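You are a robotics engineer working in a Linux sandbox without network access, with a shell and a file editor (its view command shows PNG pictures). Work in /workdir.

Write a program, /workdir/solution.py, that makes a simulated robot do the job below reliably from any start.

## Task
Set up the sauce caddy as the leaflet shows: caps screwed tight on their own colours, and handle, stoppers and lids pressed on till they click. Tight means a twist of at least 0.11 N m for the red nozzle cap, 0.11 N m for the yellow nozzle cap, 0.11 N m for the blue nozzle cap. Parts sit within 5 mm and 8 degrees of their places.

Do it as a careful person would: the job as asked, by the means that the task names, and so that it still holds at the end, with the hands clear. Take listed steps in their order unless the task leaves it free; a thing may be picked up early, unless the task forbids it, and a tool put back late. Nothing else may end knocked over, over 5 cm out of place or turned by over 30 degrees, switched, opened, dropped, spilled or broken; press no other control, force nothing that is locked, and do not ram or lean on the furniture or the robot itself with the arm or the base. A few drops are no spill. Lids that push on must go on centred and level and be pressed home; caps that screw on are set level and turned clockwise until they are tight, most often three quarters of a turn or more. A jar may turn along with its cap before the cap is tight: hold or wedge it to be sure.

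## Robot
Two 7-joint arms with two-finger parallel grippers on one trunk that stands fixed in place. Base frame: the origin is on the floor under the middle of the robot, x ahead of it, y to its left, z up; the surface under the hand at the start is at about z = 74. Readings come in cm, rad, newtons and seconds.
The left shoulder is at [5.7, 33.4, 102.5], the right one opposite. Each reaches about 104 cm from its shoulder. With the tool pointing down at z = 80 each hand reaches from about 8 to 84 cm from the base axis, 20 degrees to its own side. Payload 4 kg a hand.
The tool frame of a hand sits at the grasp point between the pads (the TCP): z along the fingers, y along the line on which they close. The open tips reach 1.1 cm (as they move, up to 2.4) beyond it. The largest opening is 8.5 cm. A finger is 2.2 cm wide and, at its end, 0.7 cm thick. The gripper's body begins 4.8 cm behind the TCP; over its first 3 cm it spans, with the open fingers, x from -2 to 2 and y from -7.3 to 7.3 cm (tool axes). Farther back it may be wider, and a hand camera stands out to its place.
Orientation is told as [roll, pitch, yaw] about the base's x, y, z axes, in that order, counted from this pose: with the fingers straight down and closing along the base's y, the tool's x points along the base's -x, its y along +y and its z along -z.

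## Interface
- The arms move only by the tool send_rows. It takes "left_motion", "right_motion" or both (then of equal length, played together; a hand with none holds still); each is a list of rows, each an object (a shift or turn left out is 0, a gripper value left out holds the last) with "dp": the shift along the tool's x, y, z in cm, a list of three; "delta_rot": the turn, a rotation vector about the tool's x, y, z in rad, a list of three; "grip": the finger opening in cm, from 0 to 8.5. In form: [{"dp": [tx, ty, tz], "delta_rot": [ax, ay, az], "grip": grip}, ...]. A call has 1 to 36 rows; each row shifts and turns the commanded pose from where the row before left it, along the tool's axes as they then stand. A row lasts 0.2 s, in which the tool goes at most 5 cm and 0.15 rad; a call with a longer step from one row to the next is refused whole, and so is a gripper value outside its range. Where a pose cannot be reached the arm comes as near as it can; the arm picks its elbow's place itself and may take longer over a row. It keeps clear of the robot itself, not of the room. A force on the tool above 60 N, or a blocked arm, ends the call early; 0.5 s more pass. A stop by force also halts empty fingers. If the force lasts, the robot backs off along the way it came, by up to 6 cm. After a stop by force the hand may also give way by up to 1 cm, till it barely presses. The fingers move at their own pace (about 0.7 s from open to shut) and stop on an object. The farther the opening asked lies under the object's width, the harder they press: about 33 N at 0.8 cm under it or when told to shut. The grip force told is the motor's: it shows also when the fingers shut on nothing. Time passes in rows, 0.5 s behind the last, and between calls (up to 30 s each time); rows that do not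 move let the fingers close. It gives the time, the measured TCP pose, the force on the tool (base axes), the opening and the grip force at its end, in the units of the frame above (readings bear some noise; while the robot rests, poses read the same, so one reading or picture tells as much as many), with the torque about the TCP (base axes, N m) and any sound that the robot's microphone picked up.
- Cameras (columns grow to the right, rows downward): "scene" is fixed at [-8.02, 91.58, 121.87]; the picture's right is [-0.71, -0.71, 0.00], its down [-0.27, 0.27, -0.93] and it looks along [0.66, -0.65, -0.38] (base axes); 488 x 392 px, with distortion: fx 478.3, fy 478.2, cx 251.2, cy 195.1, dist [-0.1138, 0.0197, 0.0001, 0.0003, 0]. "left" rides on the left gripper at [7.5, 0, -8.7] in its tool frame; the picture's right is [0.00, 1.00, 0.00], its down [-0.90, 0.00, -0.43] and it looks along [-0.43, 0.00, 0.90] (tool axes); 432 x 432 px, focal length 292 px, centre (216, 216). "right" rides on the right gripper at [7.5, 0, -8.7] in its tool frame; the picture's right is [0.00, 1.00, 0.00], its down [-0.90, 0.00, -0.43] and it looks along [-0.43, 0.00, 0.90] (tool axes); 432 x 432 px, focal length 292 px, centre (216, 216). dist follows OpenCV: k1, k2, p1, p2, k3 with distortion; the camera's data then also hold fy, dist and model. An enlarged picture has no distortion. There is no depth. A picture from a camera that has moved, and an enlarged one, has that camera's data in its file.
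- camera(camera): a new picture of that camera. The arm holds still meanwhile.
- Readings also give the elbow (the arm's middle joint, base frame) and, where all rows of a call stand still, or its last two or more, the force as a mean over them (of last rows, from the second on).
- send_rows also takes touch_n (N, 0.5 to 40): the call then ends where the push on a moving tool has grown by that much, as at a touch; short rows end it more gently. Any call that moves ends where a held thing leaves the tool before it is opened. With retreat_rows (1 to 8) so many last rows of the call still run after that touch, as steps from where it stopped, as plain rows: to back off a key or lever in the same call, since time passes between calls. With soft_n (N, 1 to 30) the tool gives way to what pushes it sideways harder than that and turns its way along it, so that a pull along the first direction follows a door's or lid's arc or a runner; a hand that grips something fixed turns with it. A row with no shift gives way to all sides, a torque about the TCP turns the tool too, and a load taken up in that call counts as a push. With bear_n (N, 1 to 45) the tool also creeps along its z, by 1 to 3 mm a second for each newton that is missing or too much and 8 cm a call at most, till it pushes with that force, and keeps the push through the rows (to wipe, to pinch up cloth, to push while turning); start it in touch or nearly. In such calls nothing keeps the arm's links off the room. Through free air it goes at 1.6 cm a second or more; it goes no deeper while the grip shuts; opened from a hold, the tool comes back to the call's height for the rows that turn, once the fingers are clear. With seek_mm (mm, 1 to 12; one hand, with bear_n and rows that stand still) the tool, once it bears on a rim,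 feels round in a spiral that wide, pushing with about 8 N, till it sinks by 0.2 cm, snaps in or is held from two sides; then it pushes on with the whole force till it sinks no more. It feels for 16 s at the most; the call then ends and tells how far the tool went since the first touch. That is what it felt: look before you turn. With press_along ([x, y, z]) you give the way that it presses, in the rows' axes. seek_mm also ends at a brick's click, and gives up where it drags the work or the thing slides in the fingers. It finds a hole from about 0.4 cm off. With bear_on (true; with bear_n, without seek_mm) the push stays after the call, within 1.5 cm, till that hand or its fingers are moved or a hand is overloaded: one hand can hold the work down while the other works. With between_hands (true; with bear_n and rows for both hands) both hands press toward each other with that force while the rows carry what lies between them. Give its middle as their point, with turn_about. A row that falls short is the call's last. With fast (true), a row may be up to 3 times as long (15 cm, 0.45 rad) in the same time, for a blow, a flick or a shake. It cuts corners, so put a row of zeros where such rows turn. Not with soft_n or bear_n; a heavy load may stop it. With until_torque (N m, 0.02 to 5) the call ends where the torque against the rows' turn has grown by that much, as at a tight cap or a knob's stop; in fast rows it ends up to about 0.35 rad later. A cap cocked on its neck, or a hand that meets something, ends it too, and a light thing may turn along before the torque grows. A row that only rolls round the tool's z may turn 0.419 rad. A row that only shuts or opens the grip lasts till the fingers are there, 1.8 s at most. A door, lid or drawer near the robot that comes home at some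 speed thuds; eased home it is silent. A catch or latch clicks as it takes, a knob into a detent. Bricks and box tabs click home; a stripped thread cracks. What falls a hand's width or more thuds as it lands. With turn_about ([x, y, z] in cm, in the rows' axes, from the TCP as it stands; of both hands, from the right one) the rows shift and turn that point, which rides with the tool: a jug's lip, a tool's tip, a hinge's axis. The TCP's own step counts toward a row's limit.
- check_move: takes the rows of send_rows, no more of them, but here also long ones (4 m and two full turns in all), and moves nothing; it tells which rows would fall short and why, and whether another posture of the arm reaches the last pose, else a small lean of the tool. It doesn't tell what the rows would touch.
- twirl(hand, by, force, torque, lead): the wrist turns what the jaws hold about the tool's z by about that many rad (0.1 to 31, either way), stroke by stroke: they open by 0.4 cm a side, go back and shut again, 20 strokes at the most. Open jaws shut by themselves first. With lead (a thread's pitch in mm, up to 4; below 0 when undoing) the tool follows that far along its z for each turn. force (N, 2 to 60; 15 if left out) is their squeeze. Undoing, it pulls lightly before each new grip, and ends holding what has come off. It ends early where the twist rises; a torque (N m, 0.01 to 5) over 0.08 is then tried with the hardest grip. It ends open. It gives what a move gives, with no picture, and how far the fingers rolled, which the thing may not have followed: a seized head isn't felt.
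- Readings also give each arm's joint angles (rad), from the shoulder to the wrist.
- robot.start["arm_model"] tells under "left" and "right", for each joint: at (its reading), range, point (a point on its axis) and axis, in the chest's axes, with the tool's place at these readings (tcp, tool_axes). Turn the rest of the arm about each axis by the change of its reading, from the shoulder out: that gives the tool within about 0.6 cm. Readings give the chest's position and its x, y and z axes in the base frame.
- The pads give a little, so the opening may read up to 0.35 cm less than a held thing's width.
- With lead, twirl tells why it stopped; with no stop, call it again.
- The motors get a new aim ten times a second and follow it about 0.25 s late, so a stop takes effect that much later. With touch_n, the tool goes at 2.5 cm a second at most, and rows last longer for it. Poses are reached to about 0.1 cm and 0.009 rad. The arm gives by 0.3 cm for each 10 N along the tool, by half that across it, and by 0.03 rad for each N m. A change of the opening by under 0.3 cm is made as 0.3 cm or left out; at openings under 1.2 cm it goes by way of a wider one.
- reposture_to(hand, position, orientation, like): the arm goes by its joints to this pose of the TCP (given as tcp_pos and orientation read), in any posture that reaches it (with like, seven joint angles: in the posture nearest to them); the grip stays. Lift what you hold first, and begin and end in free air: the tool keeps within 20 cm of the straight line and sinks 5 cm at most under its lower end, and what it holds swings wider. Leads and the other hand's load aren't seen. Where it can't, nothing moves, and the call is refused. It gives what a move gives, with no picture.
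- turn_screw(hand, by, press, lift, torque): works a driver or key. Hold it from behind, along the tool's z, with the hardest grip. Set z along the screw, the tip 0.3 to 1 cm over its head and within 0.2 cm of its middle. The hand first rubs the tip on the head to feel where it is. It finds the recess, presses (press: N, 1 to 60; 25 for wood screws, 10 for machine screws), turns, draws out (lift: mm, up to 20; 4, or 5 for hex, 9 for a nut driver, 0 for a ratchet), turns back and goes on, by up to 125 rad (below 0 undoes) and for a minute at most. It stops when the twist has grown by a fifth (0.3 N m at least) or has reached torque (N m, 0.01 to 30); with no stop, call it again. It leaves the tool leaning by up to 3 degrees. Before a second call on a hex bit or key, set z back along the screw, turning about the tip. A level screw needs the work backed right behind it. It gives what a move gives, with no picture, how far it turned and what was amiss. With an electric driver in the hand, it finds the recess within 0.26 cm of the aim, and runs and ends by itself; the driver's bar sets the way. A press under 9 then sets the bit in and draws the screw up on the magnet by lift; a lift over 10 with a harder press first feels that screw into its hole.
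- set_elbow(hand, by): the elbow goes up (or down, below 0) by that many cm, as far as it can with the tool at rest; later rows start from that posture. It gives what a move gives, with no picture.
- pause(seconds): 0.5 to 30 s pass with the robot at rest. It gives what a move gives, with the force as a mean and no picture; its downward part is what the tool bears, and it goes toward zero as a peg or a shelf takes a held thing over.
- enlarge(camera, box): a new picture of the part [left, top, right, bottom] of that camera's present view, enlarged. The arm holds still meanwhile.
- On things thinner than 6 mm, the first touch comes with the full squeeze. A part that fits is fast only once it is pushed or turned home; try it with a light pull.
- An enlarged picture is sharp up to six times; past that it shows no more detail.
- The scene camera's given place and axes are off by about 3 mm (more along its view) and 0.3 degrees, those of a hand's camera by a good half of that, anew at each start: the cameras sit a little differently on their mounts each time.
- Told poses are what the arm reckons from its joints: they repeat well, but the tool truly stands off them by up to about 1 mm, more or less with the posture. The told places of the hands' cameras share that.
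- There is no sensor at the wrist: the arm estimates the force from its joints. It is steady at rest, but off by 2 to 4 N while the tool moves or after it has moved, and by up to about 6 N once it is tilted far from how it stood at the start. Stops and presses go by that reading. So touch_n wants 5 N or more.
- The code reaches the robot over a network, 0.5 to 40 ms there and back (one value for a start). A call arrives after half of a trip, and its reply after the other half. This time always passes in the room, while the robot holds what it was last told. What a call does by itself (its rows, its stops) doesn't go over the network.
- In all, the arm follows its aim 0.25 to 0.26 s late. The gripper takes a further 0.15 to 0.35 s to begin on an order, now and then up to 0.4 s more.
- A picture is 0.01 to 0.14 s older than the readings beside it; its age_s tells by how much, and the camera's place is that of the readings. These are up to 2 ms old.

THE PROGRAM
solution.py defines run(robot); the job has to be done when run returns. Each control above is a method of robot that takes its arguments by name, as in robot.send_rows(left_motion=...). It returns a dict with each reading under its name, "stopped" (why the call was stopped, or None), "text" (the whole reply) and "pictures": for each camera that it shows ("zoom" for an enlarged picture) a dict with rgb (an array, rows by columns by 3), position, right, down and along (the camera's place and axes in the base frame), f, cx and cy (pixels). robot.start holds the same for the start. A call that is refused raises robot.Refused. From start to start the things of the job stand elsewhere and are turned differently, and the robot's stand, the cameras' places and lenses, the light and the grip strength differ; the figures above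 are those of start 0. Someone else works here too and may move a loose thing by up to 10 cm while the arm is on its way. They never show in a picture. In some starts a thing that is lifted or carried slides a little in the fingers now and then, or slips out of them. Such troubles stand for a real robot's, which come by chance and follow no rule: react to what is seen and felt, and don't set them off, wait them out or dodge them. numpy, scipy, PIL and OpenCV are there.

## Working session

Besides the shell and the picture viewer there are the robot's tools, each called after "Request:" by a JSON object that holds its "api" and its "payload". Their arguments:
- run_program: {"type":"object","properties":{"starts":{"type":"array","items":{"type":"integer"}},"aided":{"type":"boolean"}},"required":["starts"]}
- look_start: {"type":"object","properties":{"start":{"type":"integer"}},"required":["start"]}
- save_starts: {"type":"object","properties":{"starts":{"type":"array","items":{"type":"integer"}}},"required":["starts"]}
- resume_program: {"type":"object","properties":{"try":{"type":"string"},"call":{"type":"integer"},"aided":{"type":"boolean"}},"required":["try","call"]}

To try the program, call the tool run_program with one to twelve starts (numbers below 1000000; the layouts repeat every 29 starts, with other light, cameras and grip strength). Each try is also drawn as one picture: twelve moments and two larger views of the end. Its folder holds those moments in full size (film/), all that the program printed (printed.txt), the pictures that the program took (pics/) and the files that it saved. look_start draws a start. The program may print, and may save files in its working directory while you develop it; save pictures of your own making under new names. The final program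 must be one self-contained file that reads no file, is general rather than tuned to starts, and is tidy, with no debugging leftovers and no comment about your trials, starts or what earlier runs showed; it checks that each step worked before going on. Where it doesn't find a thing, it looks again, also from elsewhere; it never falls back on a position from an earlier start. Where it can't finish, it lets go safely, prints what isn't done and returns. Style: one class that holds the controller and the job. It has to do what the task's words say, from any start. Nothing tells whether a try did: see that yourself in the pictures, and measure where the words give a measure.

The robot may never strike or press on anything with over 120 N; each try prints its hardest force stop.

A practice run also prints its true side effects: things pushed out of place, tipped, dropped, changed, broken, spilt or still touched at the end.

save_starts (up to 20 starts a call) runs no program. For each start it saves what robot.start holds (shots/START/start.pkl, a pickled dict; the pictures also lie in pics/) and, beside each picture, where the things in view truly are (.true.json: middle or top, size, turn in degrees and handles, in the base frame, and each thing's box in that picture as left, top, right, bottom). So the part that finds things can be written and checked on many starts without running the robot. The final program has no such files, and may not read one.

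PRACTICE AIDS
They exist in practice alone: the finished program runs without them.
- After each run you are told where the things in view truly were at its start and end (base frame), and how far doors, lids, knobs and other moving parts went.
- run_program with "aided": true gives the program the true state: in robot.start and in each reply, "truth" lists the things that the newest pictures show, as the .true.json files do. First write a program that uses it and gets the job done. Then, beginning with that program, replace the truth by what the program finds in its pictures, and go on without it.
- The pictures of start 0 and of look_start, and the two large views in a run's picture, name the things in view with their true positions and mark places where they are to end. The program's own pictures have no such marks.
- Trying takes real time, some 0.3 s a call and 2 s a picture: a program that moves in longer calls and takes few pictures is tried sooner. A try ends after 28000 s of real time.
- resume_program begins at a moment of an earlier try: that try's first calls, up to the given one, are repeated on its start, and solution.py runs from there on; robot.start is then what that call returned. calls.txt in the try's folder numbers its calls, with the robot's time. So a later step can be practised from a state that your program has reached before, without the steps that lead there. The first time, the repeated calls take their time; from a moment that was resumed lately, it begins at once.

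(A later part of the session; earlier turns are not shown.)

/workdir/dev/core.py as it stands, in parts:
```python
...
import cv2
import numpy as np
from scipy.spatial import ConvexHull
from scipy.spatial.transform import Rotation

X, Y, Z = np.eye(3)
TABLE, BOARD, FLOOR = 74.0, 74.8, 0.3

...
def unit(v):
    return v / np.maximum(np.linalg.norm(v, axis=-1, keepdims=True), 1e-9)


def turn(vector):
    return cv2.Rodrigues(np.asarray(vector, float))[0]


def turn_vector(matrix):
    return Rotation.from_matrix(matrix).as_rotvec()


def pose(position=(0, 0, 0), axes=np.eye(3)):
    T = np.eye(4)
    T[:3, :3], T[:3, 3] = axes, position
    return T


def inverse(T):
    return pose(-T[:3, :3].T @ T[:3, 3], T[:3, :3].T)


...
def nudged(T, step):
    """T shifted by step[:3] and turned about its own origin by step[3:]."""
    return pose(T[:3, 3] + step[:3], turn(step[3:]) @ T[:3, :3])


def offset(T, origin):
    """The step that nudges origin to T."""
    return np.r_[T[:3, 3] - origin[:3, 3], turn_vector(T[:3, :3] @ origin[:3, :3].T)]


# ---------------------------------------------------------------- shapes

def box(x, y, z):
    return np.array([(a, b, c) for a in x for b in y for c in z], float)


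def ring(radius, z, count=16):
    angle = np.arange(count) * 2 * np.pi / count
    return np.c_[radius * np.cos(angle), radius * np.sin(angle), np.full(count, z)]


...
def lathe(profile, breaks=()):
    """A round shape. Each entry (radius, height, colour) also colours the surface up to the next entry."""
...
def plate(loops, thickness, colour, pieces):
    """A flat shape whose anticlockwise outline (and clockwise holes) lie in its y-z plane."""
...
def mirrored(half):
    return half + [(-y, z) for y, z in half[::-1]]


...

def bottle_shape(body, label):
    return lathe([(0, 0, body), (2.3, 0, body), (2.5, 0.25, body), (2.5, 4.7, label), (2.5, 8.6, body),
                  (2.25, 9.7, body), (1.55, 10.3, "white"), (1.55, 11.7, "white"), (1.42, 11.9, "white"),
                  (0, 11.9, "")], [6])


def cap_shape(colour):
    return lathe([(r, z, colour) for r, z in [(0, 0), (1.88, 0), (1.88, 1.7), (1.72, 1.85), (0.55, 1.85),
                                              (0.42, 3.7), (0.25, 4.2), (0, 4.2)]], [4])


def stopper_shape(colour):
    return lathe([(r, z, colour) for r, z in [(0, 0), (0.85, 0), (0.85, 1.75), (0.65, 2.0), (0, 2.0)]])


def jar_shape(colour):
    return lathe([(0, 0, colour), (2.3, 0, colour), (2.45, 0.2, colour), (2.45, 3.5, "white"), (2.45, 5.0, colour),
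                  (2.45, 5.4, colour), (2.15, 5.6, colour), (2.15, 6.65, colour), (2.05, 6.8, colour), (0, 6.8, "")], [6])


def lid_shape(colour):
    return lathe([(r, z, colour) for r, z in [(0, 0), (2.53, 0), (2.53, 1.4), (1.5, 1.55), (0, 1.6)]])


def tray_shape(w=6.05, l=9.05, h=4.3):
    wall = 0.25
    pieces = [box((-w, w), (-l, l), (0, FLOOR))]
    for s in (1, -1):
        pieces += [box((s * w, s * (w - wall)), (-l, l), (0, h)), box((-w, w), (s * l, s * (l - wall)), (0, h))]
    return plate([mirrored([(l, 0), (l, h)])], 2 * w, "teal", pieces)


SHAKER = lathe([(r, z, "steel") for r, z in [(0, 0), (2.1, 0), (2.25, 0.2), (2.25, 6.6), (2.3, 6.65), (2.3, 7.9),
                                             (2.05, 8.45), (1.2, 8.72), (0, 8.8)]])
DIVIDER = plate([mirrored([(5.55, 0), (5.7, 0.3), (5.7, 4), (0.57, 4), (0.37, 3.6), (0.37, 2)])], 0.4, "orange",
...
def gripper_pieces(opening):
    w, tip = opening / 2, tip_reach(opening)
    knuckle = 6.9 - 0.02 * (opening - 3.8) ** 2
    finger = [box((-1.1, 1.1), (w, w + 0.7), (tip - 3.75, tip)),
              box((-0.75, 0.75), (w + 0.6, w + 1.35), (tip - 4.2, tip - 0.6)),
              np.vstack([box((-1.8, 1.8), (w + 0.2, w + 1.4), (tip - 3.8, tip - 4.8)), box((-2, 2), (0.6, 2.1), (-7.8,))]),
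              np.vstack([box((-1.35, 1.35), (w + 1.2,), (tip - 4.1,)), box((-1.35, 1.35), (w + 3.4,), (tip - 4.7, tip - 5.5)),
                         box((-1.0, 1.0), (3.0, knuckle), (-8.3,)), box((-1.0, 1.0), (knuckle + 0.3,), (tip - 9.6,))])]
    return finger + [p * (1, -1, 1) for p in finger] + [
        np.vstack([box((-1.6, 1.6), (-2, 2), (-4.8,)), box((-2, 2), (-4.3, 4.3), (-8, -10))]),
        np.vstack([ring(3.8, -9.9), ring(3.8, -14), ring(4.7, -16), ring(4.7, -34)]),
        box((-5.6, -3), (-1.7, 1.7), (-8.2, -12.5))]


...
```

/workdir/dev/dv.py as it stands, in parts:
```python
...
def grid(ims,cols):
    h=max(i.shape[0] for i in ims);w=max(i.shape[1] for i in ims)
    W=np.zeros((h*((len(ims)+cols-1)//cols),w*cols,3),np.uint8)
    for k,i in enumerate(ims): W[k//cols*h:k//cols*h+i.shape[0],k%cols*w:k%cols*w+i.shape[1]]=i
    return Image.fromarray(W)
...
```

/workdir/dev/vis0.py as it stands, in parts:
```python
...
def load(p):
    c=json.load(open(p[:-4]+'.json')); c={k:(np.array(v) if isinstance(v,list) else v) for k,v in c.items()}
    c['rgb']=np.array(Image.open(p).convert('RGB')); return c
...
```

```bash
cd /workdir; sed "s/'truth': .*//" runs/012_start1/printed.txt | cut -c1-900 | head -8; tail -24 runs/012_start1/calls.txt | head -12; python3 - <<'E'
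import pickle
o=pickle.load(open('runs/012_start1/survey.pkl','rb'))
for h,r in o: print(h,r[h+'_tcp_pos'],r[h+'_orientation'],r[h+'_joint angles']) if h+'_tcp_pos' in r else print(r.keys())
E
```

```text
!: t10.3 p[ 57.18  42.   104.89] o[ 0.  -0.2 50.1] F[0.0, -1.1, 0.1] M[0.03, 0.06, 0.02] w8.51 g0.0 left hand out of reach, approached as far as the arm can: row 4 (row 4: joint 6, 7 at its end (1 is at the shoulder); short by 0.8 cm and 0.122 rad)
!: t22.8 p[-59.29  25.7  104.59] o[  0.   0. -38.] F[-0.3, -0.3, -1.5] M[-0.05, -0.06, 0.03] w8.51 g0.1 left hand out of reach, approached as far as the arm can: row 15 (row 15: joint 4, 6 at its end (1 is at the shoulder); short by 4.0 cm and 0.07 rad)
!: t23.7 p[-59.34  25.45 104.53] o[ -0.1   0.  -38. ] F[-0.2, 0.7, -1.5] M[-0.15, -0.01, -0.05] w8.51 g0.0 left hand out of reach, approached as far as the arm can: row 1 (row 1: joint 4 at its end (1 is at the shoulder); short by 4.3 cm and 0.07 rad)
!: t24.7 p[-59.48  25.49 104.51] o[ -0.2   0.2 -38.5] F[0.0, 0.8, 0.3] M[-0.26, 0.12, 0.04] w8.51 g0.1 left hand out of reach, approached as far as the arm can: row 1 (row 1: joint 4 at its end (1 is at the shoulder); short by 4.2 cm and 0.105 rad)
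!: t41.1 p[ 48.82  -5.4  104.98] o[  0.2   0.1 -45.3] F[1.2, 0.0, 0.3] M[0.05, 0.1, -0.06] w8.51 g0.2 right hand out of reach, approached as far as the arm can: row 7 (row 7: joint 1 at its end (1 is at the shoulder); short by 0.7 cm and 0.07 rad)
0.11 {'stopped': None, 'text': 'every row is in reach', 'every row is in reach': '', 
0.82 {'stopped': None, 'text': "left hand would fall short: row 2, 3 (row 2: the arm would meet the robot's body; short by 17.9 cm and 0.0 rad; another posture of the arm reaches the last pose)", 'left hand would fall short': "row 2, 3 (row 2: the arm would meet the robot's body; short by 17.9 cm and 0.0 rad; another posture of the arm reaches the last pose)", 
0.62 {'stopped': None, 'text': 'left hand would fall short: row 1 (row 1: joint 6, 7 at its end (1 is at the shoulder); short by 0.2 cm and 0.105 rad; another posture of the arm reaches the last pose)', 'left hand would fall short': 'row 1 (row 1: joint 6, 7 at its end (1 is at the shoulder); short by 0.2 cm and 0.105 rad; another posture of the arm reaches the last pose)', 
28 41.1 s camera
29 44.3 s send_rows
30 44.3 s camera
31 48.7 s send_rows
32 48.8 s check_move
33 48.8 s check_move
34 48.8 s check_move
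35 48.9 s check_move
36 48.9 s check_move
37 53.4 s send_rows
38 54.2 s send_rows
39 54.9 s send_rows
dict_keys(['stopped', 'text', 'taken', 'truth', 'pictures'])
dict_keys(['stopped', 'text', 'taken', 'truth', 'pictures'])
dict_keys(['stopped', 'text', 'taken', 'truth', 'pictures'])
dict_keys(['stopped', 'text', 'taken', 'truth', 'pictures'])
dict_keys(['stopped', 'text', 'taken', 'truth', 'pictures'])
dict_keys(['stopped', 'text', 'taken', 'truth', 'pictures'])
dict_keys(['stopped', 'text', 'taken', 'truth', 'pictures'])
dict_keys(['stopped', 'text', 'taken', 'truth', 'pictures'])
dict_keys(['stopped', 'text', 'taken', 'truth', 'pictures'])
dict_keys(['stopped', 'text', 'taken', 'truth', 'pictures'])
dict_keys(['stopped', 'text', 'taken', 'truth', 'pictures'])
dict_keys(['stopped', 'text', 'taken', 'truth', 'pictures'])
dict_keys(['stopped', 'text', 'taken', 'truth', 'pictures'])
dict_keys(['stopped', 'text', 'taken', 'truth', 'pictures'])
```

```bash
cd /workdir
python3 - <<'E'
import pickle,numpy as np
for n in range(20):
    s=pickle.load(open(f'shots/{n}/start.pkl','rb'))
    print(n,*[f"{np.round(s[h+'_tcp_pos']).astype(int)} {np.round(np.degrees(s[h+'_orientation'])).astype(int)} {np.round(s[h+'_joint angles'],1)}" for h in ('left','right')],s['chest position'])
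E
```

```text
0 [ 48  26 102] [0 0 0] [-0.6  0.7 -1.4  1.6  0.7  1.5  2.3] [ 44 -14 105] [0 0 0] [-0.   0.3 -0.7  1.5  0.2  1.4  2.5] [0.0, -0.02, 102.48]
1 [ 46  42 103] [0 0 0] [ 0.2  0.3  0.6  1.6 -0.2  1.3 -2.7] [ 38   1 110] [0 0 0] [ 0.8  0.4 -0.   1.2  0.   1.5  2.3] [0.02, -0.01, 102.48]
2 [ 43  15 106] [0 0 0] [-0.1  0.3 -0.7  1.5  0.2  1.4  2.5] [ 30 -58 107] [0 0 0] [-0.8  0.1 -0.   1.7  0.   1.4 -2.3] [-0.01, 0.01, 102.5]
3 [ 47  26 107] [0 0 0] [-0.6  0.7 -1.5  1.4  0.7  1.6  2.4] [ 45 -11 108] [0 0 0] [ 0.2  0.4 -0.5  1.4  0.2  1.5  2.5] [0.01, 0.0, 102.47]
4 [49 23 99] [0 0 0] [-0.4  0.6 -1.   1.6  0.5  1.3  2.5] [ 51 -18 101] [0 0 0] [-0.2  0.6 -0.8  1.4  0.4  1.4  2.5] [-0.01, 0.01, 102.49]
5 [ 49  23 106] [0 0 0] [-0.5  0.6 -1.3  1.4  0.6  1.6  2.4] [ 44 -12 104] [0 0 0] [ 0.1  0.4 -0.5  1.5  0.2  1.3  2.5] [0.01, 0.01, 102.47]
6 [ 44  13 105] [0 0 0] [ 0.   0.4 -0.7  1.5  0.2  1.4  2.4] [ 42 -19 108] [0 0 0] [-0.4  0.3 -1.1  1.5  0.3  1.5  2.5] [0.01, -0.01, 102.48]
7 [ 52  17 104] [0 0 0] [-0.1  0.5 -0.7  1.3  0.3  1.4  2.6] [ 49 -23 100] [0 0 0] [-0.3  0.5 -0.9  1.5  0.4  1.3  2.5] [-0.02, 0.0, 102.49]
8 [ 51  17 104] [0 0 0] [-0.   0.5 -0.6  1.3  0.3  1.4  2.6] [ 42 -19 108] [0 0 0] [-0.3  0.3 -1.   1.5  0.3  1.5  2.5] [-0.0, 0.0, 102.48]
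9 [ 45  11 107] [0 0 0] [ 0.3  0.4 -0.4  1.4  0.1  1.4  2.5] [ 43 -33 109] [0 0 0] [-0.9  0.5 -1.5  1.5  0.5  1.6  2.6] [-0.02, -0.0, 102.48]
10 [ 50  21 102] [0 0 0] [-0.2  0.5 -0.8  1.5  0.4  1.3  2.6] [ 50 -22 106] [0 0 0] [-0.4  0.5 -1.1  1.4  0.5  1.5  2.5] [0.0, -0.0, 102.48]
11 [ 51  20 103] [0 0 0] [-0.2  0.5 -0.8  1.4  0.4  1.4  2.5] [ 52 -15 102] [0 0 0] [-0.   0.6 -0.7  1.3  0.3  1.4  2.5] [0.01, -0.0, 102.5]
12 [ 44  14 110] [0 0 0] [ 0.   0.3 -0.6  1.4  0.2  1.5  2.5] [ 49 -24 105] [0 0 0] [-0.5  0.5 -1.1  1.4  0.5  1.5  2.5] [0.01, -0.01, 102.48]
13 [ 50  22 101] [0 0 0] [-0.3  0.6 -1.   1.5  0.5  1.3  2.5] [ 48 -25 108] [0 0 0] [-0.4  0.4 -1.   1.4  0.3  1.5  2.6] [0.0, 0.0, 102.48]
14 [ 48  26 101] [0 0 0] [-0.3  0.4 -0.7  1.6  0.3  1.3  2.7] [ 51 -19 101] [0 0 0] [-0.2  0.5 -0.8  1.4  0.4  1.3  2.5] [-0.0, -0.01, 102.48]
15 [52 16 99] [0 0 0] [-0.1  0.6 -0.8  1.4  0.4  1.3  2.5] [ 47 -27 108] [0 0 0] [-0.6  0.5 -1.3  1.4  0.5  1.5  2.5] [-0.01, 0.02, 102.47]
16 [ 44  14 105] [0 0 0] [-0.   0.4 -0.7  1.5  0.2  1.4  2.5] [ 54 -32 100] [0 0 0] [-0.7  0.8 -1.4  1.4  0.8  1.5  2.5] [-0.0, 0.0, 102.46]
17 [ 52  17 101] [0 0 0] [-0.2  0.6 -0.9  1.4  0.5  1.4  2.4] [ 52 -16  99] [0 0 0] [-0.1  0.6 -0.7  1.4  0.4  1.3  2.5] [-0.02, -0.01, 102.49]
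18 [ 43  16 106] [0 0 0] [-0.2  0.3 -0.8  1.5  0.2  1.4  2.5] [ 47 -27 104] [0 0 0] [-0.6  0.6 -1.4  1.5  0.6  1.5  2.4] [-0.01, -0.02, 102.48]
19 [ 44  12 106] [0 0 0] [ 0.   0.4 -0.7  1.4  0.2  1.4  2.4] [ 48 -27 100] [0 0 0] [-0.6  0.7 -1.4  1.6  0.7  1.4  2.3] [-0.01, -0.0, 102.47]
```

```bash
cd /workdir
python3 - <<'E'
import re
s=open('dev/core.py').read()
a=s.index('def bottle_shape'); b=s.index('SHAKER = ')
s=s[:a]+'''def bottle_shape(body, label):
    return lathe([(0, 0, body), (2.21, 0, body), (2.48, 0.28, body), (2.48, 4.7, label), (2.48, 8.74, body),
                  (2.3, 9.79, body), (1.46, 10.55, "white"), (1.46, 11.64, "white"), (1.29, 11.9, "white"),
                  (0, 11.9, "")], [6])


def cap_shape(colour):
    return lathe([(r, z, colour) for r, z in [(0, 0), (1.88, 0), (1.88, 1.64), (1.72, 1.84), (0.52, 1.84), (0.4, 2.6),
                                              (0.39, 3.81), (0.27, 4.2), (0, 4.2)]], [4])


def stopper_shape(colour):
    return lathe([(r, z, colour) for r, z in [(0, 0), (0.82, 0), (0.82, 1.73), (0.64, 2.0), (0, 2.0)]])


def jar_shape(colour):
    return lathe([(0, 0, colour), (2.25, 0, colour), (2.44, 0.22, colour), (2.44, 3.6, "white"), (2.44, 5.2, colour),
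                  (2.4, 5.45, colour), (2.18, 5.6, colour), (2.18, 6.62, colour), (2.05, 6.8, colour), (0, 6.8, "")], [6])


def lid_shape(colour):
    return lathe([(r, z, colour) for r, z in [(0, 0), (2.52, 0), (2.52, 1.46), (1.5, 1.56), (0, 1.6)]])


def tray_shape(w=6.04, l=9.04, h=4.4, wall=0.25):
    pieces = [box((-w, w), (-l, l), (0, FLOOR))]
    for s in (1, -1):
        pieces += [box((s * w, s * (w - wall)), (-l, l), (0, h)), box((-w, w), (s * l, s * (l - wall)), (0, h))]
    return plate([mirrored([(l, 0), (l, h)])], 2 * w, "teal", pieces)


'''+s[b:]
s=s.replace('''[(0, 0), (2.1, 0), (2.25, 0.2), (2.25, 6.6), (2.3, 6.65), (2.3, 7.9),
                                             (2.05, 8.45), (1.2, 8.72), (0, 8.8)]])''','''[(0, 0), (2.1, 0), (2.28, 0.2), (2.28, 7.81), (1.93, 8.57), (1.19, 8.8),
                                             (0, 8.8)]])''')
s=s.replace('74.0, 74.8, 0.3','74.0, 74.8, 0.4').replace('def ring(radius, z, count=16)','def ring(radius, z, count=20)')
s=s.replace('''        box((-5.6, -3), (-1.7, 1.7), (-8.2, -12.5))]''','''        box((-5.6, -3), (-1.7, 1.7), (-8.2, -12.5))]''')
s=s.replace('''# ---------------------------------------------------------------- shapes
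''','''def raised(T, by):
    return pose(T[:3, 3] + Z * by, T[:3, :3])


def upright(position, yaw=0.0):
    return pose(position, turn(Z * yaw))


def downward(position, yaw):
    """The pose of a hand that points straight down."""
    return pose(position, turn(Z * yaw) * (-1, 1, -1))


def angle(a, b, about):
    return np.arctan2(np.cross(a, b) @ about, a @ b)


def swing(a, b):
    """The rotation vector that takes the direction a to the direction b."""
    about = unit(np.cross(a, b) + 1e-7 * np.roll(a, 1) * (1, -1, 1))
    return about * angle(a, b, about)


def steps(poses, length, arc):
    """The path through the poses in steps of at most this length and this arc."""
    path = [poses[0]]
    for a, b in zip(poses, poses[1:]):
        step = offset(b, a)
        count = int(max(norm(step[:3]) / length, norm(step[3:]) / arc)) + 1
        path += [nudged(a, step * (i + 1) / count) for i in range(count)]
    return path


def rows(path):
    moves = [inverse(a) @ b for a, b in zip(path, path[1:])]
    return [{"dp": move[:3, 3].tolist(), "delta_rot": turn_vector(move[:3, :3]).tolist()} for move in moves]


# ---------------------------------------------------------------- shapes
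''')
s=s.replace('import numpy as np\n','import numpy as np\nfrom numpy.linalg import norm\n').replace('np.linalg.norm(','norm(')
open('dev/core.py','w').write(s)
E
cat > dev/survey0.py <<'E'
import sys,time,pickle; sys.path.insert(0,'/workdir/dev')
from core import *
SIDE={'left':1,'right':-1}
UPPER,FORE,WRIST=42.08,31.43,31.0
def posture(hand,T,flare=.35):
    side=SIDE[hand]; tool=T[:3,2]
    span=T[:3,3]-WRIST*tool-(6,33*side,102.5); d=norm(span)
    if not 28<d<73.3: return None
    ahead=span/d; left=unit(np.cross(Z,ahead))
    rise=np.arccos((UPPER**2+d*d-FORE**2)/(2*UPPER*d))
    upper=ahead*np.cos(rise)+(np.cross(ahead,left)*np.cos(flare)+side*left*np.sin(flare))*np.sin(rise)
    fore=unit(span-UPPER*upper)
    a2,a4,a6=unit(np.cross([Z,upper,fore],[upper,fore,tool]))
    return np.array([-side*np.arctan2(upper[1],upper[0]),angle(Z,upper,a2),side*angle(a2,a4,upper),angle(upper,fore,a4),side*angle(a4,a6,fore),angle(fore,tool,a6),side*angle(a6,-T[:3,1],tool)])
def flare(hand,st):
    side=SIDE[hand]; T=tcp(hand,st); S=np.array((6,33*side,102.5)); ahead=unit(T[:3,3]-WRIST*T[:3,2]-S); left=unit(np.cross(Z,ahead)); e=np.array(st[hand+'_elbow'])-S
    return np.arctan2(side*left@e,np.cross(ahead,left)@e)
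def tcp(hand,st): return pose(st[hand+'_tcp_pos'],Rotation.from_euler('xyz',st[hand+'_orientation']).as_matrix()*(-1,1,-1))
def round_way(hand,a,b,fl):
    tip=swing(a[:3,2],b[:3,2]); twist=angle(turn(tip)@a[:3,0],b[:3,0],b[:3,2])
    for tw in (twist,twist-np.sign(twist)*2*np.pi):
        n=int(abs(tw)+norm(tip))+1
        way=[pose(a[:3,3]+(b[:3,3]-a[:3,3])*t,turn(tip*t)@a[:3,:3]@turn(Z*tw*t)) for t in np.linspace(0,1,n+1)]
        q=[posture(hand,T,fl) for T in steps(way,8,.3)]
        if all(x is not None for x in q) and np.abs(np.diff(q,axis=0))[:,4:].max()<1.5: return way
class M:
    def __init__(s,r): s.r=r; s.st=dict(r.start); s.log=open('log.txt','w')
    def go(s,h,T):
        way=round_way(h,tcp(h,s.st),T,flare(h,s.st)); c=s.r.check_move(**{h+'_motion':rows(way)})['text']
        assert 'every row' in c,c
        R=rows(steps(way,4.5,.14))+[{}]
        for i in range(0,len(R),36): r=s.r.send_rows(**{h+'_motion':R[i:i+36]}); s.st.update(r); assert 'reach' not in r['text'] and not r['stopped']
        print(h,np.round(offset(tcp(h,s.st),T),3),'flare %.2f'%flare(h,s.st),s.st[h+'_joint angles'],file=s.log,flush=True)
S=[(40,50,45),(58,44,40),(54,32,150),(48,14,190),(44,2,80),(56,10,-5),(38,26,10)]
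def run(robot):
    m=M(robot); out=[]
    park=lambda h: m.go(h,downward((30,54*SIDE[h],107),1.2*SIDE[h]))
    park('right')
    for h,s in SIDE.items():
        for x,y,a in S:
            m.go(h,downward((x,s*y,105.),s*np.radians(a))); out.append((h,robot.camera(camera=h)))
        park(h)
    pickle.dump(out,open('survey.pkl','wb'))
    return m
E
python3 - <<'E'
import sys; sys.path.insert(0,'dev')
from survey0 import *
np.set_printoptions(precision=2,suppress=True)
for n in (0,1,2,9):
    st=pickle.load(open(f'shots/{n}/start.pkl','rb'))
    for h in SIDE: print(n,h,round(flare(h,st),2),posture(h,tcp(h,st),flare(h,st))-st[h+'_joint angles'])
for x,y,a in S: print(posture('left',downward((x,y,105),np.radians(a))))
print(posture('left',downward((30,54,107),1.2)))
E
cat > solution.py <<'E'
import sys; sys.path.insert(0,'/workdir/dev')
from survey0 import *
import survey0
def run(robot):
    m=survey0.run(robot)
    for p in ([50,20,100],[60,10,98],[45,35,99]):
        for k in range(5): m.go('left',downward(p,.6))
E
```

```text
0 left 0.86 [-0.04 -0.01 -0.05  0.03 -0.01  0.02 -0.02]
0 right 0.29 [-0.05 -0.01 -0.07  0.02  0.01  0.01 -0.02]
1 left -0.18 [-0.05  0.01 -0.07 -0.02  0.01 -0.   -0.02]
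1 right 0.03 [-0.04  0.   -0.07  0.    0.02  0.   -0.02]
2 left 0.28 [-0.05 -0.01 -0.07  0.02  0.01  0.01 -0.02]
2 right 0.02 [-0.14 -0.   -0.16 -0.    0.02  0.   -0.02]
9 left 0.19 [-0.04 -0.01 -0.06  0.01  0.02  0.   -0.02]
9 right 0.73 [-0.06 -0.01 -0.07  0.03 -0.01  0.01 -0.02]
[-1.27  0.3  -1.06  1.64  0.27  1.36  2.52]
[-0.49  0.59 -0.55  1.1   0.29  1.52  2.45]
[-0.38  0.48 -0.66  1.32  0.29  1.45  0.26]
[-0.03  0.44 -0.71  1.38  0.28  1.42 -0.85]
[ 0.31  0.5  -0.64  1.28  0.29  1.46  0.82]
[ 0.19  0.63 -0.52  1.02  0.3   1.56  2.61]
[-0.98  0.24 -1.46  1.79  0.25  1.34  2.44]
[-2.04  0.23 -1.59  1.75  0.23  1.4   2.35]
```

Request:
{"api": "run_program", "payload": {"starts": [1,7,14,18,15,3], "aided": true}}

```text
start 1: the program ran to its end; ended at 71 s after 79 calls; force stops 0; side effects: none; picture: runs/013_start1/film.png
truly, at the start (base frame, cm): short orange divider middle [68.8, -0.3, 76.8], turned -76.0 degrees; short orange divider middle [72.5, -14.8, 76.8], turned -76.0 degrees; chilli sauce bottle middle [43.9, 46.5, 80.7], turned -135.0 degrees; peanut sauce bottle middle [53.8, 42.9, 80.7], turned -167.0 degrees; sweet soy sauce bottle middle [63.5, 23.1, 80.7], turned -165.0 degrees; green topping jar middle [37.5, 19.0, 78.2], turned -117.0 degrees; pink topping jar middle [42.0, -3.8, 78.2], turned -67.0 degrees; steel pepper shaker middle [60.8, -33.5, 76.2], turned -166.0 degrees; black carrying handle middle [65.3, -8.9, 81.0], turned -76.0 degrees; red nozzle cap middle [46.2, 56.5, 76.9], turned 158.0 degrees; red tip stopper middle [64.3, 15.4, 75.8], turned -22.0 degrees; yellow nozzle cap middle [56.3, 34.8, 76.9], turned -141.0 degrees; yellow tip stopper middle [57.6, 60.4, 74.8], turned 162.0 degrees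; blue nozzle cap middle [30.7, 31.3, 76.6], turned -37.0 degrees; blue tip stopper middle [59.3, 53.8, 74.8], turned -76.0 degrees; green jar lid middle [46.6, -18.8, 75.6], turned -152.0 degrees
truly, at the end (base frame, cm): short orange divider middle [68.8, -0.3, 76.8], turned -76.0 degrees; short orange divider middle [72.5, -14.8, 76.8], turned -76.0 degrees; chilli sauce bottle middle [43.9, 46.5, 80.7], turned -135.0 degrees; peanut sauce bottle middle [53.8, 42.9, 80.7], turned -167.0 degrees; sweet soy sauce bottle middle [63.5, 23.1, 80.7], turned -165.0 degrees; green topping jar middle [37.5, 19.0, 78.2], turned -117.0 degrees; pink topping jar middle [42.0, -3.8, 78.2], turned -67.0 degrees; steel pepper shaker middle [60.8, -33.5, 76.2], turned -166.0 degrees; black carrying handle middle [65.3, -8.9, 81.0], turned -76.0 degrees; red nozzle cap middle [46.2, 56.5, 76.9], turned 158.0 degrees; red tip stopper middle [64.3, 15.4, 75.8], turned -22.0 degrees; yellow nozzle cap middle [56.3, 34.8, 76.9], turned -141.0 degrees; yellow tip stopper middle [57.6, 60.4, 74.8], turned 162.0 degrees; blue nozzle cap middle [30.7, 31.3, 76.6], turned -37.0 degrees; blue tip stopper middle [59.3, 53.8, 74.8], turned -76.0 degrees; green jar lid middle [46.6, -18.8, 75.6], turned -152.0 degrees

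start 7: the program ran to its end; ended at 61 s after 78 calls; force stops 0; side effects: none; picture: runs/013_start7/film.png
truly, at the start (base frame, cm): short orange divider middle [56.8, -19.0, 76.8], turned -86.0 degrees; short orange divider middle [57.8, -33.9, 76.8], turned -86.0 degrees; chilli sauce bottle middle [33.1, 38.6, 80.7], turned 174.0 degrees; peanut sauce bottle middle [26.2, 27.5, 80.7], turned 41.0 degrees; sweet soy sauce bottle middle [47.6, 17.7, 80.7], turned -15.0 degrees; green topping jar middle [44.4, -19.5, 78.2], turned -143.0 degrees; pink topping jar middle [37.3, -47.8, 76.4], turned 8.0 degrees; steel pepper shaker middle [43.9, -42.5, 79.2], turned 161.0 degrees; black carrying handle middle [51.8, -26.8, 81.0], turned -86.0 degrees; red nozzle cap middle [58.0, 28.5, 76.6], turned 176.0 degrees; red tip stopper middle [53.4, 23.3, 75.8], turned 26.0 degrees; yellow nozzle cap middle [54.5, 6.7, 76.9], turned 99.0 degrees; yellow tip stopper middle [35.3, 27.2, 75.8], turned 76.0 degrees; blue nozzle cap middle [26.5, 0.3, 76.7], turned 57.0 degrees; blue tip stopper middle [26.3, 39.8, 75.8], turned 108.0 degrees; green jar lid middle [28.4, -26.1, 75.4], turned 24.0 degrees
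truly, at the end (base frame, cm): short orange divider middle [56.8, -19.0, 76.8], turned -86.0 degrees; short orange divider middle [57.8, -33.9, 76.8], turned -86.0 degrees; chilli sauce bottle middle [33.1, 38.6, 80.7], turned 174.0 degrees; peanut sauce bottle middle [26.2, 27.5, 80.7], turned 41.0 degrees; sweet soy sauce bottle middle [47.6, 17.7, 80.7], turned -15.0 degrees; green topping jar middle [44.4, -19.5, 78.2], turned -143.0 degrees; pink topping jar middle [37.3, -47.8, 76.4], turned 8.0 degrees; steel pepper shaker middle [43.9, -42.5, 79.2], turned 161.0 degrees; black carrying handle middle [51.8, -26.8, 81.0], turned -86.0 degrees; red nozzle cap middle [58.0, 28.5, 76.6], turned 176.0 degrees; red tip stopper middle [53.4, 23.3, 75.8], turned 26.0 degrees; yellow nozzle cap middle [54.5, 6.7, 76.9], turned 99.0 degrees; yellow tip stopper middle [35.3, 27.2, 75.8], turned 76.0 degrees; blue nozzle cap middle [26.5, 0.3, 76.7], turned 57.0 degrees; blue tip stopper middle [26.3, 39.8, 75.8], turned 108.0 degrees; green jar lid middle [28.4, -26.1, 75.4], turned 24.0 degrees

start 14: the program ran to its end; ended at 62 s after 78 calls; force stops 0; side effects: none; picture: runs/013_start14/film.png
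truly, at the start (base frame, cm): short orange divider middle [81.8, -16.8, 76.8], turned -81.0 degrees; short orange divider middle [84.0, -31.7, 76.8], turned -81.0 degrees; chilli sauce bottle middle [54.7, 23.0, 80.7], turned -168.0 degrees; peanut sauce bottle middle [66.9, 40.0, 80.7], turned 107.0 degrees; sweet soy sauce bottle middle [70.5, 14.7, 80.7], turned -118.0 degrees; green topping jar middle [65.7, -17.6, 78.2], turned 102.0 degrees; pink topping jar middle [67.9, -38.6, 78.2], turned -82.0 degrees; steel pepper shaker middle [54.1, -15.2, 79.2], turned -161.0 degrees; black carrying handle middle [77.5, -25.1, 81.0], turned -81.0 degrees; red nozzle cap middle [51.0, 9.3, 76.9], turned 153.0 degrees; red tip stopper middle [63.5, -12.2, 75.8], turned -180.0 degrees; yellow nozzle cap middle [59.5, 16.2, 76.9], turned 149.0 degrees; yellow tip stopper middle [47.5, 38.9, 75.8], turned 68.0 degrees; blue nozzle cap middle [77.6, 36.2, 76.6], turned 103.0 degrees; blue tip stopper middle [61.9, 34.3, 75.8], turned -134.0 degrees; green jar lid middle [58.9, -34.0, 75.6], turned -68.0 degrees
truly, at the end (base frame, cm): short orange divider middle [81.8, -16.8, 76.8], turned -81.0 degrees; short orange divider middle [84.0, -31.7, 76.8], turned -81.0 degrees; chilli sauce bottle middle [54.7, 23.0, 80.7], turned -168.0 degrees; peanut sauce bottle middle [66.9, 40.0, 80.7], turned 107.0 degrees; sweet soy sauce bottle middle [70.5, 14.7, 80.7], turned -118.0 degrees; green topping jar middle [65.7, -17.6, 78.2], turned 102.0 degrees; pink topping jar middle [67.9, -38.6, 78.2], turned -82.0 degrees; steel pepper shaker middle [54.1, -15.2, 79.2], turned -161.0 degrees; black carrying handle middle [77.5, -25.1, 81.0], turned -81.0 degrees; red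 nozzle cap middle [51.0, 9.3, 76.9], turned 153.0 degrees; red tip stopper middle [63.5, -12.2, 75.8], turned -180.0 degrees; yellow nozzle cap middle [59.5, 16.2, 76.9], turned 149.0 degrees; yellow tip stopper middle [47.5, 38.9, 75.8], turned 68.0 degrees; blue nozzle cap middle [77.6, 36.2, 76.6], turned 103.0 degrees; blue tip stopper middle [61.9, 34.3, 75.8], turned -134.0 degrees; green jar lid middle [58.9, -34.0, 75.6], turned -68.0 degrees

start 18: the program ran to its end; ended at 62 s after 78 calls; force stops 0; side effects: none; picture: runs/013_start18/film.png
truly, at the start (base frame, cm): short orange divider middle [55.9, -28.7, 76.8], turned -100.0 degrees; short orange divider middle [53.2, -43.4, 76.8], turned -100.0 degrees; chilli sauce bottle middle [61.6, 19.3, 80.7], turned 128.0 degrees; peanut sauce bottle middle [62.5, 28.7, 80.7], turned 95.0 degrees; sweet soy sauce bottle middle [39.7, 9.3, 80.7], turned 147.0 degrees; green topping jar middle [44.6, -23.7, 78.2], turned -6.0 degrees; pink topping jar middle [44.6, -36.6, 78.2], turned 78.0 degrees; steel pepper shaker middle [28.2, -54.7, 76.3], turned 173.0 degrees; black carrying handle middle [49.1, -35.1, 81.0], turned -100.0 degrees; red nozzle cap middle [54.1, 31.8, 76.9], turned 61.0 degrees; red tip stopper middle [42.2, 3.1, 75.8], turned -165.0 degrees; yellow nozzle cap middle [34.5, -14.1, 76.9], turned -124.0 degrees; yellow tip stopper middle [46.5, 27.6, 75.8], turned -59.0 degrees; blue nozzle cap middle [40.2, 22.5, 76.9], turned -42.0 degrees; blue tip stopper middle [36.2, 29.0, 75.0], turned -39.0 degrees; green jar lid middle [35.0, -30.9, 75.6], turned -100.0 degrees
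truly, at the end (base frame, cm): short orange divider middle [55.9, -28.7, 76.8], turned -100.0 degrees; short orange divider middle [53.2, -43.4, 76.8], turned -100.0 degrees; chilli sauce bottle middle [61.6, 19.3, 80.7], turned 128.0 degrees; peanut sauce bottle middle [62.5, 28.7, 80.7], turned 95.0 degrees; sweet soy sauce bottle middle [39.7, 9.3, 80.7], turned 147.0 degrees; green topping jar middle [44.6, -23.7, 78.2], turned -6.0 degrees; pink topping jar middle [44.6, -36.6, 78.2], turned 78.0 degrees; steel pepper shaker middle [28.2, -54.7, 76.3], turned 173.0 degrees; black carrying handle middle [49.1, -35.1, 81.0], turned -100.0 degrees; red nozzle cap middle [54.1, 31.8, 76.9], turned 61.0 degrees; red tip stopper middle [42.2, 3.1, 75.8], turned -165.0 degrees; yellow nozzle cap middle [34.5, -14.1, 76.9], turned -124.0 degrees; yellow tip stopper middle [46.5, 27.6, 75.8], turned -59.0 degrees; blue nozzle cap middle [40.2, 22.5, 76.9], turned -42.0 degrees; blue tip stopper middle [36.2, 29.0, 75.0], turned -39.0 degrees; green jar lid middle [35.0, -30.9, 75.6], turned -100.0 degrees

start 15: the program ran to its end; ended at 64 s after 78 calls; force stops 0; side effects: none; picture: runs/013_start15/film.png
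truly, at the start (base frame, cm): short orange divider middle [66.3, -37.2, 76.8], turned -97.0 degrees; short orange divider middle [64.6, -52.1, 76.8], turned -97.0 degrees; chilli sauce bottle middle [45.7, 21.1, 80.7], turned -56.0 degrees; peanut sauce bottle middle [84.5, 7.3, 76.3], turned -101.0 degrees; sweet soy sauce bottle middle [67.9, -26.7, 80.7], turned -83.0 degrees; green topping jar middle [56.4, -31.6, 78.2], turned 175.0 degrees; pink topping jar middle [41.1, -27.5, 78.2], turned -46.0 degrees; steel pepper shaker middle [56.5, -57.1, 79.2], turned -37.0 degrees; black carrying handle middle [60.0, -44.0, 81.0], turned -97.0 degrees; red nozzle cap middle [62.2, 23.1, 76.9], turned -140.0 degrees; red tip stopper middle [47.5, -4.6, 75.8], turned -26.0 degrees; yellow nozzle cap middle [53.8, -2.1, 76.9], turned 119.0 degrees; yellow tip stopper middle [51.9, 15.4, 75.8], turned 84.0 degrees; blue nozzle cap middle [40.9, -5.5, 76.6], turned 6.0 degrees; blue tip stopper middle [62.6, 14.3, 75.8], turned 77.0 degrees; green jar lid middle [37.3, -35.1, 75.4], turned -107.0 degrees
truly, at the end (base frame, cm): short orange divider middle [66.3, -37.2, 76.8], turned -97.0 degrees; short orange divider middle [64.6, -52.1, 76.8], turned -97.0 degrees; chilli sauce bottle middle [45.7, 21.1, 80.7], turned -56.0 degrees; peanut sauce bottle middle [84.5, 7.3, 76.3], turned -101.0 degrees; sweet soy sauce bottle middle [67.9, -26.7, 80.7], turned -83.0 degrees; green topping jar middle [56.4, -31.6, 78.2], turned 175.0 degrees; pink topping jar middle [41.1, -27.5, 78.2], turned -46.0 degrees; steel pepper shaker middle [56.5, -57.1, 79.2], turned -37.0 degrees; black carrying handle middle [60.0, -44.0, 81.0], turned -97.0 degrees; red nozzle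 cap middle [62.2, 23.1, 76.9], turned -140.0 degrees; red tip stopper middle [47.5, -4.6, 75.8], turned -26.0 degrees; yellow nozzle cap middle [53.8, -2.1, 76.9], turned 119.0 degrees; yellow tip stopper middle [51.9, 15.4, 75.8], turned 84.0 degrees; blue nozzle cap middle [40.9, -5.5, 76.6], turned 6.0 degrees; blue tip stopper middle [62.6, 14.3, 75.8], turned 77.0 degrees; green jar lid middle [37.3, -35.1, 75.4], turned -107.0 degrees

start 3: the program ran to its end; ended at 63 s after 78 calls; force stops 0; side effects: none; picture: runs/013_start3/film.png
truly, at the start (base frame, cm): short orange divider middle [73.1, -6.1, 76.8], turned -75.0 degrees; short orange divider middle [76.9, -20.6, 76.8], turned -75.0 degrees; chilli sauce bottle middle [41.3, 58.3, 76.4], turned -165.0 degrees; peanut sauce bottle middle [73.8, 41.5, 76.4], turned 100.0 degrees; sweet soy sauce bottle middle [60.7, 25.2, 80.7], turned 34.0 degrees; green topping jar middle [47.0, 4.3, 78.2], turned -119.0 degrees; pink topping jar middle [65.3, -18.5, 78.2], turned 21.0 degrees; steel pepper shaker middle [66.9, -27.2, 79.2], turned 95.0 degrees; black carrying handle middle [69.6, -14.7, 81.0], turned -75.0 degrees; red nozzle cap middle [35.3, 23.6, 76.7], turned -116.0 degrees; red tip stopper middle [66.4, 15.4, 75.8], turned -173.0 degrees; yellow nozzle cap middle [45.5, 12.7, 76.9], turned 153.0 degrees; yellow tip stopper middle [40.2, 42.9, 75.8], turned 73.0 degrees; blue nozzle cap middle [44.9, 32.3, 76.9], turned -117.0 degrees; blue tip stopper middle [52.9, 38.1, 75.8], turned -166.0 degrees; green jar lid middle [57.5, -18.1, 75.6], turned 108.0 degrees
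truly, at the end (base frame, cm): short orange divider middle [73.1, -6.1, 76.8], turned -75.0 degrees; short orange divider middle [76.9, -20.6, 76.8], turned -75.0 degrees; chilli sauce bottle middle [41.3, 58.3, 76.4], turned -165.0 degrees; peanut sauce bottle middle [73.8, 41.5, 76.4], turned 100.0 degrees; sweet soy sauce bottle middle [60.7, 25.2, 80.7], turned 34.0 degrees; green topping jar middle [47.0, 4.3, 78.2], turned -119.0 degrees; pink topping jar middle [65.3, -18.5, 78.2], turned 21.0 degrees; steel pepper shaker middle [66.9, -27.2, 79.2], turned 95.0 degrees; black carrying handle middle [69.6, -14.7, 81.0], turned -75.0 degrees; red nozzle cap middle [35.3, 23.6, 76.7], turned -116.0 degrees; red tip stopper middle [66.4, 15.4, 75.8], turned -173.0 degrees; yellow nozzle cap middle [45.5, 12.7, 76.9], turned 153.0 degrees; yellow tip stopper middle [40.2, 42.9, 75.8], turned 73.0 degrees; blue nozzle cap middle [44.9, 32.3, 76.9], turned -117.0 degrees; blue tip stopper middle [52.9, 38.1, 75.8], turned -166.0 degrees; green jar lid middle [57.5, -18.1, 75.6], turned 108.0 degrees
```

```bash
cd /workdir; tail -20 runs/013_start1/log.txt | cut -c1-130; python3 - <<'E'
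import sys,pickle; sys.path.insert(0,'dev')
from dv import *
o=pickle.load(open('runs/013_start1/survey.pkl','rb'))
grid([r['pictures'][h]['rgb'] for h,r in o if 1][1:13],4).save('/tmp/a.png')
E
```

```text
right [-0.07   0.02   0.01  -0.002  0.    -0.001] flare -0.79 [1.171, 0.623, 1.353, 1.415, -0.606, 1.571, -0.042]
right [ 0.06   0.01   0.03   0.004  0.003 -0.002] flare -0.44 [1.155, 0.515, 0.82, 1.295, -0.374, 1.487, 1.374]
right [ 0.1    0.01   0.01  -0.003 -0.002 -0.001] flare -0.29 [0.661, 0.618, 0.483, 1.026, -0.269, 1.555, 2.976]
right [-0.04  -0.07  -0.04   0.001 -0.005 -0.001] flare -0.02 [0.75, 0.045, 0.572, 1.808, -0.026, 1.29, 2.794]
right [ 0.11  -0.03   0.05   0.     0.     0.001] flare -0.01 [0.258, 0.01, 1.007, 1.775, -0.009, 1.361, 2.693]
left [ 0.04  -0.01   0.03  -0.004 -0.005  0.001] flare 0.21 [0.019, 0.426, -0.393, 1.503, 0.166, 1.243, 2.108]
left [ 0.06   0.02   0.04   0.002  0.002 -0.   ] flare 0.21 [0.024, 0.431, -0.391, 1.496, 0.169, 1.253, 2.103]
left [ 0.05   0.02   0.04   0.002  0.002 -0.   ] flare 0.21 [0.024, 0.431, -0.391, 1.496, 0.169, 1.253, 2.103]
left [-0.12   0.03  -0.05  -0.003 -0.004  0.001] flare 0.21 [0.019, 0.422, -0.393, 1.51, 0.164, 1.237, 2.107]
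left [0.08  0.01  0.06  0.002 0.002 0.001] flare 0.21 [0.024, 0.431, -0.391, 1.494, 0.169, 1.253, 2.103]
left [-0.03  -0.1   -0.04  -0.003  0.001  0.001] flare 0.30 [0.241, 0.749, -0.361, 1.009, 0.243, 1.421, 1.993]
left [ 0.02   0.07   0.01  -0.003  0.001  0.002] flare 0.30 [0.239, 0.749, -0.361, 1.009, 0.243, 1.421, 1.995]
left [-0.03   0.03  -0.03   0.004 -0.006 -0.006] flare 0.30 [0.243, 0.745, -0.36, 1.016, 0.25, 1.415, 1.997]
left [ 0.03  -0.09   0.04   0.004  0.007  0.002] flare 0.30 [0.246, 0.756, -0.358, 0.991, 0.244, 1.438, 1.993]
left [-0.04  -0.02   0.05  -0.003  0.001  0.002] flare 0.30 [0.239, 0.747, -0.361, 1.011, 0.243, 1.421, 1.993]
left [ 0.     0.13  -0.13  -0.005 -0.003 -0.   ] flare 0.15 [-0.37, 0.283, -0.396, 1.745, 0.115, 1.134, 2.48]
left [ 0.08  -0.01   0.06   0.004  0.001  0.   ] flare 0.15 [-0.36, 0.283, -0.396, 1.738, 0.124, 1.143, 2.466]
left [-0.06  -0.02   0.02   0.004  0.001  0.   ] flare 0.15 [-0.361, 0.279, -0.396, 1.744, 0.122, 1.141, 2.468]
left [ 0.09  -0.02  -0.08  -0.002 -0.005 -0.   ] flare 0.15 [-0.367, 0.281, -0.398, 1.747, 0.117, 1.133, 2.475]
left [-0.03  -0.01   0.02  -0.002  0.007 -0.   ] flare 0.15 [-0.365, 0.284, -0.398, 1.737, 0.117, 1.15, 2.473]
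```

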